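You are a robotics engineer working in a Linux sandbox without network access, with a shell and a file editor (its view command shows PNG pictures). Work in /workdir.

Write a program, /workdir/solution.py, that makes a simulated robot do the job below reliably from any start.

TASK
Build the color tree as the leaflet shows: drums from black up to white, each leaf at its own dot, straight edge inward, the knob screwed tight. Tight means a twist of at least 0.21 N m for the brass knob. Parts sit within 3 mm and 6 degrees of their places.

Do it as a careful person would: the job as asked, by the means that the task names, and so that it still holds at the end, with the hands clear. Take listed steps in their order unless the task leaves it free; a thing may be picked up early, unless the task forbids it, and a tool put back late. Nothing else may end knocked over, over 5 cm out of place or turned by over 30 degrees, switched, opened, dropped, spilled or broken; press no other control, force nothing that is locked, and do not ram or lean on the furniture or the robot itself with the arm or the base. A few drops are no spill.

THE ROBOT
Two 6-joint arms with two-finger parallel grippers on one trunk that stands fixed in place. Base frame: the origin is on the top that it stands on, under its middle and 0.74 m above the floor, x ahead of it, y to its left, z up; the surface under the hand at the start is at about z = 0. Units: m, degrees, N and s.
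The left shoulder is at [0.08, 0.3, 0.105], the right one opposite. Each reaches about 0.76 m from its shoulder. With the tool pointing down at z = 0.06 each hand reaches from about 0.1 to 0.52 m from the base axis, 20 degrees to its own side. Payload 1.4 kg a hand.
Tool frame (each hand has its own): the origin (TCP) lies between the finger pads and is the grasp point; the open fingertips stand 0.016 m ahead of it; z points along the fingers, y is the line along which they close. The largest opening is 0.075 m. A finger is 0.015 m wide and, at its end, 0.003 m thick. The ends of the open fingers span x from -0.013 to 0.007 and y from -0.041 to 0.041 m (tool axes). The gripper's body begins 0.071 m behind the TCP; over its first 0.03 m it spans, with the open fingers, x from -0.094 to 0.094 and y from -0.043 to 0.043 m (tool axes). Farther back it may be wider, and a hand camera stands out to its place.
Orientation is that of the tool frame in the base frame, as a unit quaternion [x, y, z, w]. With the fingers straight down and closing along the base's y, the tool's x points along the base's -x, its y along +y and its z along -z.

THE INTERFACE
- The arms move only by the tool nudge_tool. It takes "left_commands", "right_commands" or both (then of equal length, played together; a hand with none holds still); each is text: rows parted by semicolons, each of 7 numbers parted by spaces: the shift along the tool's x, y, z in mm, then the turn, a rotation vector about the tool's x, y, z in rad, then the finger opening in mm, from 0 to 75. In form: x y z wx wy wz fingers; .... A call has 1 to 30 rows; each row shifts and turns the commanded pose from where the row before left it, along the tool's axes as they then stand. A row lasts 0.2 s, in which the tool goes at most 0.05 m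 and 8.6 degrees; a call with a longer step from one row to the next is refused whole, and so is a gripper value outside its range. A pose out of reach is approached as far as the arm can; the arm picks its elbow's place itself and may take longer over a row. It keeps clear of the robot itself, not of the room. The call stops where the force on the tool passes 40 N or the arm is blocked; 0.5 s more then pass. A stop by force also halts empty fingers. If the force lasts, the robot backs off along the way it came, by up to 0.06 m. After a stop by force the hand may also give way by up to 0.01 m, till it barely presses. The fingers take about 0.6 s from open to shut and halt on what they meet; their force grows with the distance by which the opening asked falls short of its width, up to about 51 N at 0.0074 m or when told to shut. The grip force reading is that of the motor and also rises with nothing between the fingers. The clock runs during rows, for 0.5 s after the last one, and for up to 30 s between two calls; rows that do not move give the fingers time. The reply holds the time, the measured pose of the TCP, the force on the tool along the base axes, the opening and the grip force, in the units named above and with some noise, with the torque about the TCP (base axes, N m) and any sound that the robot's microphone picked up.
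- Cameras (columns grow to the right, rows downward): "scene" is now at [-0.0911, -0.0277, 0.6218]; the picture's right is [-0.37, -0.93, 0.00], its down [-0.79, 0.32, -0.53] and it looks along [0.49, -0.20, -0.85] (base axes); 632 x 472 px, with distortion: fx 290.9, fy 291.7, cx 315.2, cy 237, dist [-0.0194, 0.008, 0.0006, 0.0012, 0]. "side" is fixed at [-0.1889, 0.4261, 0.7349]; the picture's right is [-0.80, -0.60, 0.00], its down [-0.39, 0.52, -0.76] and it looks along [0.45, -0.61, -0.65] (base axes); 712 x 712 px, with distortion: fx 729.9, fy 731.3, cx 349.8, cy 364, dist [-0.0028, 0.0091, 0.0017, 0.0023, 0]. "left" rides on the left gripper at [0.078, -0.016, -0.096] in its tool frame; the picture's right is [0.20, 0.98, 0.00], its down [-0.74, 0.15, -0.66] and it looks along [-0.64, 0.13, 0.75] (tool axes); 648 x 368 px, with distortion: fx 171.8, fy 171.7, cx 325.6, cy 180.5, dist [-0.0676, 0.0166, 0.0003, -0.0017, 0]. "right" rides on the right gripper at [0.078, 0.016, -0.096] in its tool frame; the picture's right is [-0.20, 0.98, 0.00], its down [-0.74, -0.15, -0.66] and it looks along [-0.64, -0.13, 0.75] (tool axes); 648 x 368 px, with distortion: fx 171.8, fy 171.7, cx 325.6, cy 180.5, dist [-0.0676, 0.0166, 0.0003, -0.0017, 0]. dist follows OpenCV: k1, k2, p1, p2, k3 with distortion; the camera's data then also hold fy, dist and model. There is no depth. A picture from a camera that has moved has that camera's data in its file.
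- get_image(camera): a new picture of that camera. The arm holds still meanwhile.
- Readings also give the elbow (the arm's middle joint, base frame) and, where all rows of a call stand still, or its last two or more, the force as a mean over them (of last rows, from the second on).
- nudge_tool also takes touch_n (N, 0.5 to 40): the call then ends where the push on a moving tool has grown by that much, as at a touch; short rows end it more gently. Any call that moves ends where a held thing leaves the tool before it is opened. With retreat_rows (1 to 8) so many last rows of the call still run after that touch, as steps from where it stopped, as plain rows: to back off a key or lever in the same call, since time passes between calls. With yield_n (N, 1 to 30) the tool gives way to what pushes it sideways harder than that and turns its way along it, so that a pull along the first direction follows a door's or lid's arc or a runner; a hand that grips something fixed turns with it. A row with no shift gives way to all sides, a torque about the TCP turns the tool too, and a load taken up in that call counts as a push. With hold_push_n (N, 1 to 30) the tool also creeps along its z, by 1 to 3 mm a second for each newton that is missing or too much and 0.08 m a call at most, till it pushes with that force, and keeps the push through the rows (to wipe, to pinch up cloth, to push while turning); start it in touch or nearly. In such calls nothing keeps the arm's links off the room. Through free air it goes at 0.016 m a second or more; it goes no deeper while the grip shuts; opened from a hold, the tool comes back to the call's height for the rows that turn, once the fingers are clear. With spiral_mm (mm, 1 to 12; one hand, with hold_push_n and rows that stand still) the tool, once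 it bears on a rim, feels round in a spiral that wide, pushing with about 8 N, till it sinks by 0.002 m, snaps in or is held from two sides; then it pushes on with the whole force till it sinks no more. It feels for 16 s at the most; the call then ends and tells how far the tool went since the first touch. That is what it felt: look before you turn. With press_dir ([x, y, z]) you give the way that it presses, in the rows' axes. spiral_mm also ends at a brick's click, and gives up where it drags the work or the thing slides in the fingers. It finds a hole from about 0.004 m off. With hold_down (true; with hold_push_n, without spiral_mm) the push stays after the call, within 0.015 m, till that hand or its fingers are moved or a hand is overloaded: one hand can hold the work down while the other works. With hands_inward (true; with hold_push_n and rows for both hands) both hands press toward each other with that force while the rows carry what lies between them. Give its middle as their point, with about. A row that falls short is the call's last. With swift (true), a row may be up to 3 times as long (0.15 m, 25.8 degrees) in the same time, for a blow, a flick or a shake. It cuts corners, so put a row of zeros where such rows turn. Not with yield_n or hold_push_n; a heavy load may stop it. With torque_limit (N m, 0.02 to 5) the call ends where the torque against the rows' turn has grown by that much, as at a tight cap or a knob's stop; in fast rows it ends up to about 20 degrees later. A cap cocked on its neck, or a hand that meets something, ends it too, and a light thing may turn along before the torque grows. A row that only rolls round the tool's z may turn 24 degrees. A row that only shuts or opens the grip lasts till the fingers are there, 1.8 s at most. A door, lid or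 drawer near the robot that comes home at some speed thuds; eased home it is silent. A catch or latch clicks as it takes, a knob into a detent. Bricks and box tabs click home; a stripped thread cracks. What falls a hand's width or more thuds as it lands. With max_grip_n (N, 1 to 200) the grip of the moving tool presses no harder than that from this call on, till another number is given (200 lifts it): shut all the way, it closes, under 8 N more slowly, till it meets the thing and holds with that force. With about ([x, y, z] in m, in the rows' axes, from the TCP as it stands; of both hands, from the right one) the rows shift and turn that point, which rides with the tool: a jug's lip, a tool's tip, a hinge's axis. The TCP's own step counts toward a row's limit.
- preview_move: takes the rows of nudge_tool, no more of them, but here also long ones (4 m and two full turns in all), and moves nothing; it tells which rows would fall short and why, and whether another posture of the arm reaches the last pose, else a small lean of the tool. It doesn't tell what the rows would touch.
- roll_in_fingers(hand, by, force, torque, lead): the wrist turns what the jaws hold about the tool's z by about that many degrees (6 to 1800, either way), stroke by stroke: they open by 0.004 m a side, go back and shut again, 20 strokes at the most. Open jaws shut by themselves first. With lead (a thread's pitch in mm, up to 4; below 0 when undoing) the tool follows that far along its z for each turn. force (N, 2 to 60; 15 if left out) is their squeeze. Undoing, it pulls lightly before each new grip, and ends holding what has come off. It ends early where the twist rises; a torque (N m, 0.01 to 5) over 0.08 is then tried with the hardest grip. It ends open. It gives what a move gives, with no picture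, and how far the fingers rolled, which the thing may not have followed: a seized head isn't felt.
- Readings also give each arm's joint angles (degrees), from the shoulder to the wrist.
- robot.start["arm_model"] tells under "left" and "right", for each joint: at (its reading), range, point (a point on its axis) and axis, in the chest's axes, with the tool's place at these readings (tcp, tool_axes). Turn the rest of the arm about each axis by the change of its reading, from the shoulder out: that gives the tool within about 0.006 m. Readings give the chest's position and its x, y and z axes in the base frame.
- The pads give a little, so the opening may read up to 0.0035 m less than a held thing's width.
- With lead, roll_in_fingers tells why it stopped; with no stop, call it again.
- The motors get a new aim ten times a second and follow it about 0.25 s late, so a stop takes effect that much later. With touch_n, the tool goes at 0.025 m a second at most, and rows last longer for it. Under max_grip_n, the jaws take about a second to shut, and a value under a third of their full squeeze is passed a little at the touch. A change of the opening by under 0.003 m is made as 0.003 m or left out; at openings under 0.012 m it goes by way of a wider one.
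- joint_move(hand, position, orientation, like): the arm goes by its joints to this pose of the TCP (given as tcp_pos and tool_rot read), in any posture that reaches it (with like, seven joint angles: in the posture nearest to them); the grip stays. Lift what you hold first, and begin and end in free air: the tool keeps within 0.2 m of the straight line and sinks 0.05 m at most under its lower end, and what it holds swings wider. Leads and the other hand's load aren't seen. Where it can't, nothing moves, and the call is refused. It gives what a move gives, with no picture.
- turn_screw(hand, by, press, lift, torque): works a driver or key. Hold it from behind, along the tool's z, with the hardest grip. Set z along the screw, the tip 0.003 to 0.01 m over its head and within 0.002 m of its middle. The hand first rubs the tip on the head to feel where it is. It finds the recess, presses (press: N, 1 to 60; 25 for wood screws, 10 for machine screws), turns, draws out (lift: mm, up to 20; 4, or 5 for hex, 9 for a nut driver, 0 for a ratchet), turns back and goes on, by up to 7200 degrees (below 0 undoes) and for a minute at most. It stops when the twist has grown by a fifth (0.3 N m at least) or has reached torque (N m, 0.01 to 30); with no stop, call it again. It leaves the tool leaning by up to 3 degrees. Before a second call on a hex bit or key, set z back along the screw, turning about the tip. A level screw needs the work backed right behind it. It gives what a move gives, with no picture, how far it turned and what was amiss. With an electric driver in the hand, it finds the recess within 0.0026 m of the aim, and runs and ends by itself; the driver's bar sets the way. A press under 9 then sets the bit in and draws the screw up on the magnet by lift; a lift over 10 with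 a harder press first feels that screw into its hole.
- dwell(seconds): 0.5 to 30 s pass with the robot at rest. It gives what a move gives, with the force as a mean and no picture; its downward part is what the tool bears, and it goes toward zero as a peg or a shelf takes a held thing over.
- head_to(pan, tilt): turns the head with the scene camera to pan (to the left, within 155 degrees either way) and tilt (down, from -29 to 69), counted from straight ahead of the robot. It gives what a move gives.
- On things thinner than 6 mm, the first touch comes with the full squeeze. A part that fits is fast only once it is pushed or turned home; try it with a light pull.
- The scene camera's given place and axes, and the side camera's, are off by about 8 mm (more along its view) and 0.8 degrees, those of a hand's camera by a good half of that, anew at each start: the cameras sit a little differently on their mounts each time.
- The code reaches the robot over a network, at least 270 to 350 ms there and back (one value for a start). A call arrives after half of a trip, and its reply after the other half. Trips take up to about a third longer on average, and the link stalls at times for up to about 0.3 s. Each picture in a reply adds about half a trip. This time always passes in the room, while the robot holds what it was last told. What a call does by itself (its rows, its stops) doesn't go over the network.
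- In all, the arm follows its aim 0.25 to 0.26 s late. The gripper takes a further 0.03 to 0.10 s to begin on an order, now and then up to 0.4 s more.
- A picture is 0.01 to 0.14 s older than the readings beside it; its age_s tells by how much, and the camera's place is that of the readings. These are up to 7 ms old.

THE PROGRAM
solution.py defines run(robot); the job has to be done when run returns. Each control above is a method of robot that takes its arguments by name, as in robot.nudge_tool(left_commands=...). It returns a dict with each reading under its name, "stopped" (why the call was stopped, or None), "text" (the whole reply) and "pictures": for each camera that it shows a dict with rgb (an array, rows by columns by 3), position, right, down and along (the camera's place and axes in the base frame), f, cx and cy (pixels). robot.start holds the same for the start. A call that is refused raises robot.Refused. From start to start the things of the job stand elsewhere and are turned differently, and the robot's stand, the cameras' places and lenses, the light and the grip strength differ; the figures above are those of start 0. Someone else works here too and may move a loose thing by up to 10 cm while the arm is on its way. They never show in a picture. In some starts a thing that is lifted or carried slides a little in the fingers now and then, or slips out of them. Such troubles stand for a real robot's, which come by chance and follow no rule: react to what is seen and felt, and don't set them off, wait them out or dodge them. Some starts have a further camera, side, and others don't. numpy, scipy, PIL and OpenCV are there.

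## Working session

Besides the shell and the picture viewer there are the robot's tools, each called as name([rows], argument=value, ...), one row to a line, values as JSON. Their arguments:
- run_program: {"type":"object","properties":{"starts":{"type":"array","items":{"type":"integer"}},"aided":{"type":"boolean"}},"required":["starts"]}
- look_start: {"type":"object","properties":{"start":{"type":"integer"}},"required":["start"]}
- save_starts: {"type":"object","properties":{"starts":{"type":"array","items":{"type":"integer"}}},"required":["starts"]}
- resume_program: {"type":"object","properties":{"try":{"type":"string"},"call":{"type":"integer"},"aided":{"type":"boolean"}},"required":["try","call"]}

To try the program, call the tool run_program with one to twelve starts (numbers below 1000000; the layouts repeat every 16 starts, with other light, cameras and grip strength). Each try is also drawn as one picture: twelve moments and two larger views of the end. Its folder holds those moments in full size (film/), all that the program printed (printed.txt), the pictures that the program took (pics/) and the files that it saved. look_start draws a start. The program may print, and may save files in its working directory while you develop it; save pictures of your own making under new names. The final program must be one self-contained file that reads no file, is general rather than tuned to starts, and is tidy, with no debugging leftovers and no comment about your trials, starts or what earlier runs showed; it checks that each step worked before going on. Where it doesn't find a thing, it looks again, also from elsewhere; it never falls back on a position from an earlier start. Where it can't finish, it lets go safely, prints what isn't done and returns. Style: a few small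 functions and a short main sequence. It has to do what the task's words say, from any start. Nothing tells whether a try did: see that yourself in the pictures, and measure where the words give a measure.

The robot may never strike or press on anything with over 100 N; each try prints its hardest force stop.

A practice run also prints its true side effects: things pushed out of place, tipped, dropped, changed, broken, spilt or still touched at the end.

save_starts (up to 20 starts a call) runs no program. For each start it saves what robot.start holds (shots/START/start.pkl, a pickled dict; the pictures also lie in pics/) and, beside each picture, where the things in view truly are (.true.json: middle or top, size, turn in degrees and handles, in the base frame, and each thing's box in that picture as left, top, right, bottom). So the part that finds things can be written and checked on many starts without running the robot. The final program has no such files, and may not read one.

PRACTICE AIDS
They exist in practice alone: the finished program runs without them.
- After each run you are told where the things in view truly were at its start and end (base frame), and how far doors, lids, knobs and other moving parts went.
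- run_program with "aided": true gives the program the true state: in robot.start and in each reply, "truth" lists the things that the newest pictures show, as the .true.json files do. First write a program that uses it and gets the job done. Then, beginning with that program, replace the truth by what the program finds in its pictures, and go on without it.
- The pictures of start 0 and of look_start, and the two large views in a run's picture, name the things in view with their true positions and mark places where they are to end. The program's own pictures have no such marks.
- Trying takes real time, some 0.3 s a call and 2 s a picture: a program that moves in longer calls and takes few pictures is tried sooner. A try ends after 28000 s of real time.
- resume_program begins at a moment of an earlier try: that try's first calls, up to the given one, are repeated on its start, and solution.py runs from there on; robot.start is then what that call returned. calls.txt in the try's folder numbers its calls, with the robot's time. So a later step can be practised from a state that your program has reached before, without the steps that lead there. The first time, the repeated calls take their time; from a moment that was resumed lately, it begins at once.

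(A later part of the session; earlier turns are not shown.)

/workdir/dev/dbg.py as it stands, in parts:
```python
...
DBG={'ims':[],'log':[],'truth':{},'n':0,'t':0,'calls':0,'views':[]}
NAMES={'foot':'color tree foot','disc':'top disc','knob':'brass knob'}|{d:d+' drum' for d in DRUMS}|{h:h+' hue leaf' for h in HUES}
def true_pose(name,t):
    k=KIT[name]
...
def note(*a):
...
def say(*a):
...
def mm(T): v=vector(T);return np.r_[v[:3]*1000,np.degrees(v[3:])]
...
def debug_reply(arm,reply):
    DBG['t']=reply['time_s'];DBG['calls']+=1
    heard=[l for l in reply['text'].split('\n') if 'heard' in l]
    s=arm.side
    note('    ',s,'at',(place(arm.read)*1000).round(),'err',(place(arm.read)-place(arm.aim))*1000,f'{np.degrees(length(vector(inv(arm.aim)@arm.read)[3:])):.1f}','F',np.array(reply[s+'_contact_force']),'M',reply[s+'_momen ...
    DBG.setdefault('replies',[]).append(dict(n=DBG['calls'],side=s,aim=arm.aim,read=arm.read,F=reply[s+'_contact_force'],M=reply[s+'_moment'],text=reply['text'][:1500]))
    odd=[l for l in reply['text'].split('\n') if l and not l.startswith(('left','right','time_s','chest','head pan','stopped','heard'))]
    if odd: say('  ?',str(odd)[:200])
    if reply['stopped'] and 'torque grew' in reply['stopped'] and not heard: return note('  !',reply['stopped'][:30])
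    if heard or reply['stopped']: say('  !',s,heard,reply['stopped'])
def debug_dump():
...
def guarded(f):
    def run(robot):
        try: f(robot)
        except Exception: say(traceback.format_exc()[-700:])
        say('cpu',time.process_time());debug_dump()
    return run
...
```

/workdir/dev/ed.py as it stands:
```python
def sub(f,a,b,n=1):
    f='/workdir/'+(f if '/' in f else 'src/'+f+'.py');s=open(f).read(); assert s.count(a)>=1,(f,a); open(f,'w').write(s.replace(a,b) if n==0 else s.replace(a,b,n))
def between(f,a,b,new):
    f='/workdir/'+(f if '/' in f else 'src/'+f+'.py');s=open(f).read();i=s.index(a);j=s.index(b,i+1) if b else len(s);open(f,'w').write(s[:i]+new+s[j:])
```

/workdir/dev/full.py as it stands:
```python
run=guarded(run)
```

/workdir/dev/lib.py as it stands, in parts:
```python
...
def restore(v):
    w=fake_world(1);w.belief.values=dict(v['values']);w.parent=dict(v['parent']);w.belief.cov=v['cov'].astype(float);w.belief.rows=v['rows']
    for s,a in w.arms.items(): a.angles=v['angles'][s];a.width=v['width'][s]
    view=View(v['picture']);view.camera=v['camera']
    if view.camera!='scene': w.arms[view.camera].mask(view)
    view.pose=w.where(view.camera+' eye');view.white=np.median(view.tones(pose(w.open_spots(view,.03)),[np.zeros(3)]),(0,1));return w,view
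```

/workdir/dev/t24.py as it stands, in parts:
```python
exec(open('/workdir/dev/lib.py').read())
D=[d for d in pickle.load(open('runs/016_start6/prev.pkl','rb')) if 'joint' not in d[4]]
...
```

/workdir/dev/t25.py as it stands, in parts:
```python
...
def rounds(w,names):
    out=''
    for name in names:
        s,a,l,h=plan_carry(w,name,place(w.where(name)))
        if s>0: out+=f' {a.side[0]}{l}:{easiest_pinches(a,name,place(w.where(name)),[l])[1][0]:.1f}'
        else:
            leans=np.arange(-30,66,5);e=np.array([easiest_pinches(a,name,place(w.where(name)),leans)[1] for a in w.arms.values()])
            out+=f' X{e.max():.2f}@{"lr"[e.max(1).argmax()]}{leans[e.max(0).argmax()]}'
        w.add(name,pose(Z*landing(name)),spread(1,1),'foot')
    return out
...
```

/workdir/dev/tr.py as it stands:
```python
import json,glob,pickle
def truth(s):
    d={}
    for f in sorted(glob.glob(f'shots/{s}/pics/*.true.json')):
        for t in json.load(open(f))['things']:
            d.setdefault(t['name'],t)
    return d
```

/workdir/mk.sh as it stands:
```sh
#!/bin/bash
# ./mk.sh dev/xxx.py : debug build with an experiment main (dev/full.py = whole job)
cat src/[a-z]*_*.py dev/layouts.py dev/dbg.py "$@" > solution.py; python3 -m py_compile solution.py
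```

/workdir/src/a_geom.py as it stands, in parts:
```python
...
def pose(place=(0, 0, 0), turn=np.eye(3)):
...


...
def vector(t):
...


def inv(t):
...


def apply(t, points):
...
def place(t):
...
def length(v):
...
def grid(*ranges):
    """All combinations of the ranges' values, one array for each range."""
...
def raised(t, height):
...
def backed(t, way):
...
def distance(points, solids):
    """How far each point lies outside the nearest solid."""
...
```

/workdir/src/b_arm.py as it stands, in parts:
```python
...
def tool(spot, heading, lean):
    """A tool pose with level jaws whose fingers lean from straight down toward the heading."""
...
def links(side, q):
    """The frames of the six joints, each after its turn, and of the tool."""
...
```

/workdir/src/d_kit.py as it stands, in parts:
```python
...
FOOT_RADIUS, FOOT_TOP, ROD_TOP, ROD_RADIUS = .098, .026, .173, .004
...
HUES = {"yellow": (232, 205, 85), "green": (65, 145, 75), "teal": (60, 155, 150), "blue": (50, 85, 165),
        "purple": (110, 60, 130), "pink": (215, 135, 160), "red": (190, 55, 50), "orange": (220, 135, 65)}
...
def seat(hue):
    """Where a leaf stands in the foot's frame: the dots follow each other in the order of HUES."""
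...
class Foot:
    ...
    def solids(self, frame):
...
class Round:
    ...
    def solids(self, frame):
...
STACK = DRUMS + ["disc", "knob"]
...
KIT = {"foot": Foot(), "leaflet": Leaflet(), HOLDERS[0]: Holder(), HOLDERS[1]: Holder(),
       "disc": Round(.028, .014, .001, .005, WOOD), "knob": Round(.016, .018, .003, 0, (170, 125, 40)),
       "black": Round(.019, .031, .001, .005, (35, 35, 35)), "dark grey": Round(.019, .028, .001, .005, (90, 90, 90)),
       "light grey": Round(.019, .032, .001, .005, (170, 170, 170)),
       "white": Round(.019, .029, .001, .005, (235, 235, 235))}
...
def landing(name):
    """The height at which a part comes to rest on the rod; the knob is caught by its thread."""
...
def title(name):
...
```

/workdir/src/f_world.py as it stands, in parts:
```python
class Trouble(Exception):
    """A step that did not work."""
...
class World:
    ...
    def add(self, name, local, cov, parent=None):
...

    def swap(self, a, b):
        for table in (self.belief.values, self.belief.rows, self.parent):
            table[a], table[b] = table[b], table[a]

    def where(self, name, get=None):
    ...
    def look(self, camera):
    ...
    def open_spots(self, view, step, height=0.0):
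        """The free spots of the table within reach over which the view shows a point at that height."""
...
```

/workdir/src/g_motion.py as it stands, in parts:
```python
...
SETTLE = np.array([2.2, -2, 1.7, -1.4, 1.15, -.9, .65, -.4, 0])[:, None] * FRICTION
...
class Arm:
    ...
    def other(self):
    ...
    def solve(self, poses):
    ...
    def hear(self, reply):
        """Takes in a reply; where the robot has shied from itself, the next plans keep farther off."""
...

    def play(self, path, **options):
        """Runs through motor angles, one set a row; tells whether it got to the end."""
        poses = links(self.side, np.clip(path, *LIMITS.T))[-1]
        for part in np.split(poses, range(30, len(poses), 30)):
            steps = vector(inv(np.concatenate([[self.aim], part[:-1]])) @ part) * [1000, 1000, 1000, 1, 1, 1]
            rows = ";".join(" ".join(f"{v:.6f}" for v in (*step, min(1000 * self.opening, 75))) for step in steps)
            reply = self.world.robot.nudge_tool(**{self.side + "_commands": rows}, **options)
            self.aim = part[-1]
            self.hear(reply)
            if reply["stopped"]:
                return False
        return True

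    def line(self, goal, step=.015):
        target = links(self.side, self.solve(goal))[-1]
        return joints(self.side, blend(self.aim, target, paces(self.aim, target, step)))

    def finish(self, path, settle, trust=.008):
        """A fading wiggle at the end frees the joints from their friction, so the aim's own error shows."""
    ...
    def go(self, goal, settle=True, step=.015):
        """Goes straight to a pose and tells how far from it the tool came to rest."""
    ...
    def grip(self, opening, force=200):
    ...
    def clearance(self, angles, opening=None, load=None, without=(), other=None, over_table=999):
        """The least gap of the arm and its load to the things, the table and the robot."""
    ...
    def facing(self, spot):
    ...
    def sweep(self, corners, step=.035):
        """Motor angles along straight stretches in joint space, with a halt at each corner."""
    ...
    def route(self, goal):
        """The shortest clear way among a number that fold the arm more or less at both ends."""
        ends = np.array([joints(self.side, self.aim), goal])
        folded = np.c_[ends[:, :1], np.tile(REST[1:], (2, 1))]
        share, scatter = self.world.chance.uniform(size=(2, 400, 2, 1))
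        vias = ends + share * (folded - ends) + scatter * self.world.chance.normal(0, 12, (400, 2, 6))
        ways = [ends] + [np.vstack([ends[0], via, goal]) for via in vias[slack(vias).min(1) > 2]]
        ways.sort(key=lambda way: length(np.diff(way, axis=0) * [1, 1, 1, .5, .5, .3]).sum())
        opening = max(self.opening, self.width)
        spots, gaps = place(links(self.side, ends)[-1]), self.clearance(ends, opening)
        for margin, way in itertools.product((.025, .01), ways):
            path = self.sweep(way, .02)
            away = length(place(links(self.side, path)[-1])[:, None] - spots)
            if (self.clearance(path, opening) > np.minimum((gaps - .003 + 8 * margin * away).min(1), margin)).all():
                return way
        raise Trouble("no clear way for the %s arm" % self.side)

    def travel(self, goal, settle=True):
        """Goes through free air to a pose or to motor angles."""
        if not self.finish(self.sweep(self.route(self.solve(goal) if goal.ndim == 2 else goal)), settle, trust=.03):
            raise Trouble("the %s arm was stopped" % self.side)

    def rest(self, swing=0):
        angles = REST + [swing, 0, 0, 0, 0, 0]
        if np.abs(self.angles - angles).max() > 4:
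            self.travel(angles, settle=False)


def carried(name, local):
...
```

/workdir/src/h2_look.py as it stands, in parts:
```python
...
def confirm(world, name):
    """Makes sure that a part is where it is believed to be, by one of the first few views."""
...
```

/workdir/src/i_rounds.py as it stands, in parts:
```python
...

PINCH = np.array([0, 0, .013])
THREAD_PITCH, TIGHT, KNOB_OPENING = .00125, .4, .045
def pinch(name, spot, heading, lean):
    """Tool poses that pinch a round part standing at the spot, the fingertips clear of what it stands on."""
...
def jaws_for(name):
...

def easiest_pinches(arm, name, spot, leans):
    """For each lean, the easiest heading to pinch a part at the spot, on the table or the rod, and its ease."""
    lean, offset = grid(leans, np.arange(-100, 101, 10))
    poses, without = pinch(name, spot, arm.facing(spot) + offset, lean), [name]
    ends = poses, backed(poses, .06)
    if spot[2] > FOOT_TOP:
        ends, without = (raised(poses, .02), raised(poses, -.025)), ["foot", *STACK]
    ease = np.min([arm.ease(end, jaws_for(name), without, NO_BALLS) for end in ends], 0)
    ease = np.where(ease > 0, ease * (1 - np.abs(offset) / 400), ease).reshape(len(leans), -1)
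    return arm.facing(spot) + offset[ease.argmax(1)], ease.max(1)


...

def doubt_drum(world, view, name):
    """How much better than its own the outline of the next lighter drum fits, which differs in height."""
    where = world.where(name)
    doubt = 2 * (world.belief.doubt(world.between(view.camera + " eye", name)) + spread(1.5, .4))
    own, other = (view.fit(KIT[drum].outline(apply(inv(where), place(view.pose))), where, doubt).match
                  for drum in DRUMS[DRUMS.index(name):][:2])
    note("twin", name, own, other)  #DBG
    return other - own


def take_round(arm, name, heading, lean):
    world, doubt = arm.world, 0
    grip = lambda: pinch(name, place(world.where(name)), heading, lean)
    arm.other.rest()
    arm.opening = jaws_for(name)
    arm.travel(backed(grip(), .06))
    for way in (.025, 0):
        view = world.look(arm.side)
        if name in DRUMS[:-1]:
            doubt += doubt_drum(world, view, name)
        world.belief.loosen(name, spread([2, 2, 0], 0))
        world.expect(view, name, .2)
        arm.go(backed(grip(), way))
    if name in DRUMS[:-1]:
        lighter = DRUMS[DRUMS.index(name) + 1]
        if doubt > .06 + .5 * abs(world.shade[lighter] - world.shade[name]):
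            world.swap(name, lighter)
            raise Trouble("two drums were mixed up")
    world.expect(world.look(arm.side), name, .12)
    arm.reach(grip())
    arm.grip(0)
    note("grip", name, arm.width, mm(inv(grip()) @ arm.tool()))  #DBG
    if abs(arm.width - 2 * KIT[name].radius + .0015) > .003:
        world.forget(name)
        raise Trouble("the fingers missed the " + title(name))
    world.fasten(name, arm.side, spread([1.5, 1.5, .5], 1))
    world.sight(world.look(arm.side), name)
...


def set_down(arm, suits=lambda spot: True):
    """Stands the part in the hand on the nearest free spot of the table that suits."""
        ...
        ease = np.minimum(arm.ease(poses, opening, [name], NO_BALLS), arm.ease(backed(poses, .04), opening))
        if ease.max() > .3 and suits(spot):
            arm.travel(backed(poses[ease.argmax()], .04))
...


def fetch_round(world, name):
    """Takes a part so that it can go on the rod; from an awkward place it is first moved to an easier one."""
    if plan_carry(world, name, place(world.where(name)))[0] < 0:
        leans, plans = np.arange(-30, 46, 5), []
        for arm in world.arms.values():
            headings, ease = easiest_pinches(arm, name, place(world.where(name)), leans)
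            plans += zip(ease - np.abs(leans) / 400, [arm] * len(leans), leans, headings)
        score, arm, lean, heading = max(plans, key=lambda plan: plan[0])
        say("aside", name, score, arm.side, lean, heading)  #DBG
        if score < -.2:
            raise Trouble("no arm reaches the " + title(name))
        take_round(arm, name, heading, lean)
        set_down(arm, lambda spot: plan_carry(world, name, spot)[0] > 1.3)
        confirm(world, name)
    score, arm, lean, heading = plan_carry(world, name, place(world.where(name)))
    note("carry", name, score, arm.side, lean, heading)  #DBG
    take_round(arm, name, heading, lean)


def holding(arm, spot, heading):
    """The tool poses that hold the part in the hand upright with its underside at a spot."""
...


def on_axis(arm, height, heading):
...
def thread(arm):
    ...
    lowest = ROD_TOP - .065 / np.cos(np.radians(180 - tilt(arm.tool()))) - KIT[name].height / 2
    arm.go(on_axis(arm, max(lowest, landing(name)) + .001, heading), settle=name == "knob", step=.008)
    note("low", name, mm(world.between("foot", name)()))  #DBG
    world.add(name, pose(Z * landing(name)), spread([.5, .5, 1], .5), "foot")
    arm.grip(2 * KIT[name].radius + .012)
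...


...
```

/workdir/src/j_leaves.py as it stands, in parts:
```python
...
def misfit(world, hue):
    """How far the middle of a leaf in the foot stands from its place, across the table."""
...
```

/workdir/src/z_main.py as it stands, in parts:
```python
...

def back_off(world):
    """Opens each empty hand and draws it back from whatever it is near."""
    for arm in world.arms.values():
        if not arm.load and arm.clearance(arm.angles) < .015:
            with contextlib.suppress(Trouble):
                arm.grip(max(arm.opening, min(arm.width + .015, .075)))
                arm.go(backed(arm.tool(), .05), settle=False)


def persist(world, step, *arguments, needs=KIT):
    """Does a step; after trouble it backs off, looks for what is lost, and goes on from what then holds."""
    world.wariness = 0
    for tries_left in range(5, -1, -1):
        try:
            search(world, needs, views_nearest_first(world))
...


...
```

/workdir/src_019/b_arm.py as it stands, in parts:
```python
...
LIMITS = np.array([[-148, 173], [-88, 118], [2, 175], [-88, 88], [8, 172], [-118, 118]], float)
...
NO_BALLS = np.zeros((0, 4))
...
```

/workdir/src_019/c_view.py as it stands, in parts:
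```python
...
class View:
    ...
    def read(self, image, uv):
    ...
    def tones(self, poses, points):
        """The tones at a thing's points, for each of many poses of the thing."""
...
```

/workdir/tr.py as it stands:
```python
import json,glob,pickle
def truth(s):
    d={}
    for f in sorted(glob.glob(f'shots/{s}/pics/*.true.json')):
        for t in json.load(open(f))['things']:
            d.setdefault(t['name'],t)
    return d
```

```bash
cd /workdir/dev; python3 - <<'EOF'
from ed import *
open('dbg.py','a').write('''def debug_end(world):
    view=world.look('scene')
    say('believed',*[f'{h[:2]}{misfit(world,h)*1000:.1f}' for h in HUES if world.parent.get(h)=='foot'],'retakes',sum(world.retakes.values()))
    T=DBG['truth']
    if T:
        F=true_pose('foot',T[NAMES['foot']]);F[2,3]=0
        say('true',*[f'{h[:2]}{1000*length(apply(inv(F@seat(h)),np.array(T[NAMES[h]][:3]))-KIT[h].corners.max(0)/2):.1f}' for h in HUES],[T[NAMES[n]][2] for n in STACK])
''')
sub('dev/dbg.py',"say(traceback.format_exc()[-700:])","say(traceback.format_exc()[-450:])")
sub('dev/dbg.py',"say('cpu',time.process_time());","note('cpu',time.process_time());")
sub('dev/dbg.py',"if odd: say('  ?',str(odd)[:200])","if odd: say('  ?',str(odd)[60:160],(place(arm.read)*1000).round())")
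sub('dev/dbg.py',"say('  !',s,heard,reply['stopped'])","say('  !',s,heard,str(reply['stopped'])[:70])")
sub('dev/lib.py',"np.median(view.tones(pose(w.open_spots(view,.03)),[np.zeros(3)]),(0,1));return","np.median(view.tones(pose(w.open_spots(view,.03)),[np.zeros(3)]) if len(w.open_spots(view,.03)) else view.tone,(0,1));return")
between('g_motion','    def play(self','    def line(self','''    def commands(self, poses):
        steps = vector(inv(np.concatenate([[self.aim], poses[:-1]])) @ poses) * [1000, 1000, 1000, 1, 1, 1]
        rows = [" ".join(f"{v:.6f}" for v in (*step, min(1000 * self.opening, 75))) for step in steps]
        return {self.side + "_commands": ";".join(rows)}

    def play(self, path, **options):
        """Runs through motor angles, one set a row; tells whether it got to the end."""
        poses = links(self.side, np.clip(path, *LIMITS.T))[-1]
        for part in np.split(poses, range(30, len(poses), 30)):
            reply = self.world.robot.nudge_tool(**self.commands(part), **options)
            self.aim = part[-1]
            self.hear(reply)
            if reply["stopped"]:
                return False
        return True

''')
sub('g_motion','''    def rest(self, swing=0):''','''    def may_approach(self, goal, way=.06):
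        """Asks the robot whether it would let the hand come to a pose along its fingers."""
        self.other.rest()
        corners = self.route(self.solve(backed(goal, way)))
        if corners is None:
            return False
        path = [np.linspace(a, b, 9)[1:] for a, b in zip(corners, corners[1:])] + [self.solve(goal) + SETTLE[:2]]
        poses = links(self.side, np.clip(np.vstack(path), *LIMITS.T))[-1]
        return "fall short" not in self.world.robot.preview_move(**self.commands(poses))["text"]

    def rest(self, swing=0):''')
sub('g_motion','''                return way
        raise Trouble("no clear way for the %s arm" % self.side)
''','''                return way
''')
sub('g_motion','''        if not self.finish(self.sweep(self.route(self.solve(goal) if goal.ndim == 2 else goal)), settle, trust=.03):
''','''        corners = self.route(self.solve(goal) if goal.ndim == 2 else goal)
        if corners is None:
            raise Trouble("no clear way for the %s arm" % self.side)
        if not self.finish(self.sweep(corners), settle, trust=.03):
''')
sub('g_motion','fold the arm more or less at both ends."""','fold the arm more or less at both ends, or None."""')
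between('i_rounds','def easiest_pinches','def doubt_drum','''def pinch_ease(arm, name, spot, leans):
    """How easily an arm pinches a part on the table or the rod, by lean and by the heading's slant."""
    lean, slant = grid(leans, SLANTS)
    poses, without = pinch(name, spot, arm.facing(spot) + slant, lean), [name]
    ends = poses, backed(poses, .06)
    if spot[2] > FOOT_TOP:
        ends, without = (raised(poses, .02), raised(poses, -.025)), ["foot", *STACK]
    ease = np.min([arm.ease(end, jaws_for(name), without, NO_BALLS) for end in ends], 0)
    return np.where(ease > 0, ease * (1 - np.abs(slant) / 400), ease).reshape(len(leans), -1)


def ranked(world, spot, leans, scores_for):
    """The pinches with a score above 0 as (score, arm, heading, lean), the best first."""
    plans = [(score, arm, arm.facing(spot) + slant, lean) for arm in world.arms.values()
             for score, lean, slant in zip(scores_for(arm).ravel(), *grid(leans, SLANTS)) if score > 0]
    return sorted(plans, key=lambda plan: -plan[0])


def carrying_pinches(world, name, spot):
    """The pinches with which a part at the spot can go straight onto the rod."""
    leans, liking = np.arange(5, 46, 5), {"black": 40, "dark grey": 40}.get(name, 20)

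    def scores_for(arm):
        at_rod = pinch_ease(arm, name, apply(world.where("foot"), Z * ROD_TOP), leans).max(1, keepdims=True)
        ease = np.minimum(pinch_ease(arm, name, spot, leans), at_rod)
        return (ease > .15) * (ease + 1 - np.abs(leans[:, None] - liking) / 60)

    return ranked(world, spot, leans, scores_for)


def awkward_pinches(world, name, spot):
    """Any pinches for a part at the spot, also those so near the robot that it may not allow them."""
    leans = np.arange(-55, 46, 5)
    scores = {arm: pinch_ease(arm, name, spot, leans) for arm in world.arms.values()}
    with world.daring():
        for arm in scores:
            scores[arm] = (pinch_ease(arm, name, spot, leans) > 0) * (scores[arm] + 2 - np.abs(leans[:, None]) / 200)
    return ranked(world, spot, leans, scores.get)


def first_allowed(name, spot, pinches):
    for score, arm, heading, lean in pinches:
        arm.opening = jaws_for(name)
        if arm.may_approach(pinch(name, spot, heading, lean)):
            note("carry", name, score, arm.side, lean, heading)  #DBG
            return arm, heading, lean
        note("barred", name, score, arm.side, lean, heading)  #DBG


''')
sub('i_rounds','def take_round(arm, name, heading, lean):','def take_round(name, arm, heading, lean):')
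sub('i_rounds','''    arm.other.rest()
    arm.opening = jaws_for(name)
    arm.travel(backed(grip(), .06))''','''    arm.travel(backed(grip(), .06))''')
sub('i_rounds','if ease.max() > .3 and suits(spot):','if ease.max() > .3 and suits(spot) and arm.may_approach(poses[ease.argmax()], .04):')
between('i_rounds','def fetch_round','def holding','''def fetch_round(world, name):
    """Takes a part so that it can go on the rod; from an awkward place it is first moved to an easier one."""
    for _ in range(3):
        spot = place(world.where(name))
        plan = first_allowed(name, spot, carrying_pinches(world, name, spot)[:12])
        if plan:
            return take_round(name, *plan)
        plan = first_allowed(name, spot, awkward_pinches(world, name, spot)[:80])
        say("aside", name, plan and (plan[0].side, round(plan[1]), plan[2]))  #DBG
        if not plan:
            break
        take_round(name, *plan)
        set_down(plan[0], lambda spot: any(other[0] > 1.3 for other in carrying_pinches(world, name, spot)))
        confirm(world, name)
    raise Trouble("no arm reaches the " + title(name))


''')
sub('i_rounds','PINCH = np.array([0, 0, .013])','PINCH, SLANTS = np.array([0, 0, .013]), np.arange(-110, 111, 10)')
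sub('i_rounds','''    arm.go(on_axis(arm, max(lowest, landing(name)) + .001, heading), settle=name == "knob", step=.008)
''','''    with contextlib.suppress(Trouble):
        arm.go(on_axis(arm, max(lowest, landing(name)) + .001, heading), settle=name == "knob", step=.008)
''')
sub('i_rounds','''    note("low", name, mm(world.between("foot", name)()))  #DBG
''','''    note("low", name, (place(arm.tool()) * 1000).round())  #DBG
''')
sub('f_world','''    def swap(self''','''    @contextlib.contextmanager
    def daring(self):
        """For a while, plans may come nearer to the robot than is sure to be allowed."""
        self.wariness -= .025
        yield
        self.wariness += .025

    def swap(self''')
between('z_main','def back_off','def persist','''def back_off(world):
    """Opens each empty hand and draws it back from whatever it is near; a load is lifted off what it touches."""
    for arm in sorted(world.arms.values(), key=lambda arm: bool(arm.load)):
        with contextlib.suppress(Trouble):
            if arm.load:
                balls = carried(arm.load, world.where(arm.load))
                if (distance(balls[:, :3], world.solids([arm.load])) < balls[:, 3]).any():
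                    arm.go(raised(arm.tool(), .035), settle=False)
            elif arm.clearance(arm.angles) < .015:
                arm.grip(max(arm.opening, min(arm.width + .015, .075)))
                arm.go(backed(arm.tool(), .05), settle=False)


''')
EOF
python3 - <<'EOF'
import re
s=open('/workdir/dev/t25.py').read()
a=s.index('        s,a,l,h=plan_carry');b=s.index("        w.add(name,pose(Z*landing")
s=s[:a]+'''        spot=place(w.where(name));P=carrying_pinches(w,name,spot)
        if P: out+=f' {P[0][1].side[0]}{P[0][3]}:{P[0][0]:.1f}/{len(P)}'
        else:
            P=awkward_pinches(w,name,spot);out+=f' X{len(P)}'+(f'{P[0][1].side[0]}{P[0][3]}:{P[0][0]-2:.2f}' if P else '')
'''+s[b:]
open('/workdir/dev/t25.py','w').write(s)
EOF
cd ..; (python3 dev/t25.py 1 3 5 6 > v/o1.txt 2>&1 & python3 dev/t25.py 12 13 14 15 > v/o2.txt 2>&1; wait); cat v/o1.txt v/o2.txt | sed 's/|.*|/|/' | cut -c1-240 | head -30
```

```text
1  l40:2.0/119 r40:1.9/110 X191r-10:0.28 r30:1.8/133 | l25:1.3/52 l20:1.2/115 Tl30,-90.0 9s
3  r20:0.8/1 X312l10:-0.08 X211r-15:0.24 l45:1.1/6 | l20:1.3/21 X129r-35:0.07 Tr25,-90.0 11s
5  r40:1.8/73 r40:1.8/16 r20:1.7/47 r25:1.8/64 | X201r-20:0.73 r20:1.2/12 Tr25,-90.0 9s
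6  l40:2.0/59 l40:1.9/96 l35:1.2/15 r30:1.8/89 | l30:1.1/50 X38r-30:-0.48 Tr40,-90.0 9s
12  r30:1.7/53 l40:2.0/101 X259r-15:0.81 r25:1.9/141 | r20:1.3/43 r20:1.2/132 Tr25,-90.0 9s
13  X150r0:0.27 r25:1.6/82 r25:1.9/124 l25:1.9/186 | l20:1.3/63 r20:1.2/29 Tr20,-90.0 11s
14  l40:2.0/147 X193l-5:0.16 l20:1.9/80 l20:1.9/71 | l15:1.2/3 l25:1.1/35 Tl20,-90.0 8s
15  X165r-20:0.61 l40:1.9/28 r15:1.1/1 l35:0.9/3 | r40:0.9/1 r15:1.1/1 Tr25,-90.0 10s
```

```bash
cd /workdir; ./mk.sh dev/full.py; python3 -m pyflakes solution.py 2>&1 | grep -v "may be undefined\|redefinition" | head
```

```text
python3.13: No module named pyflakes
```

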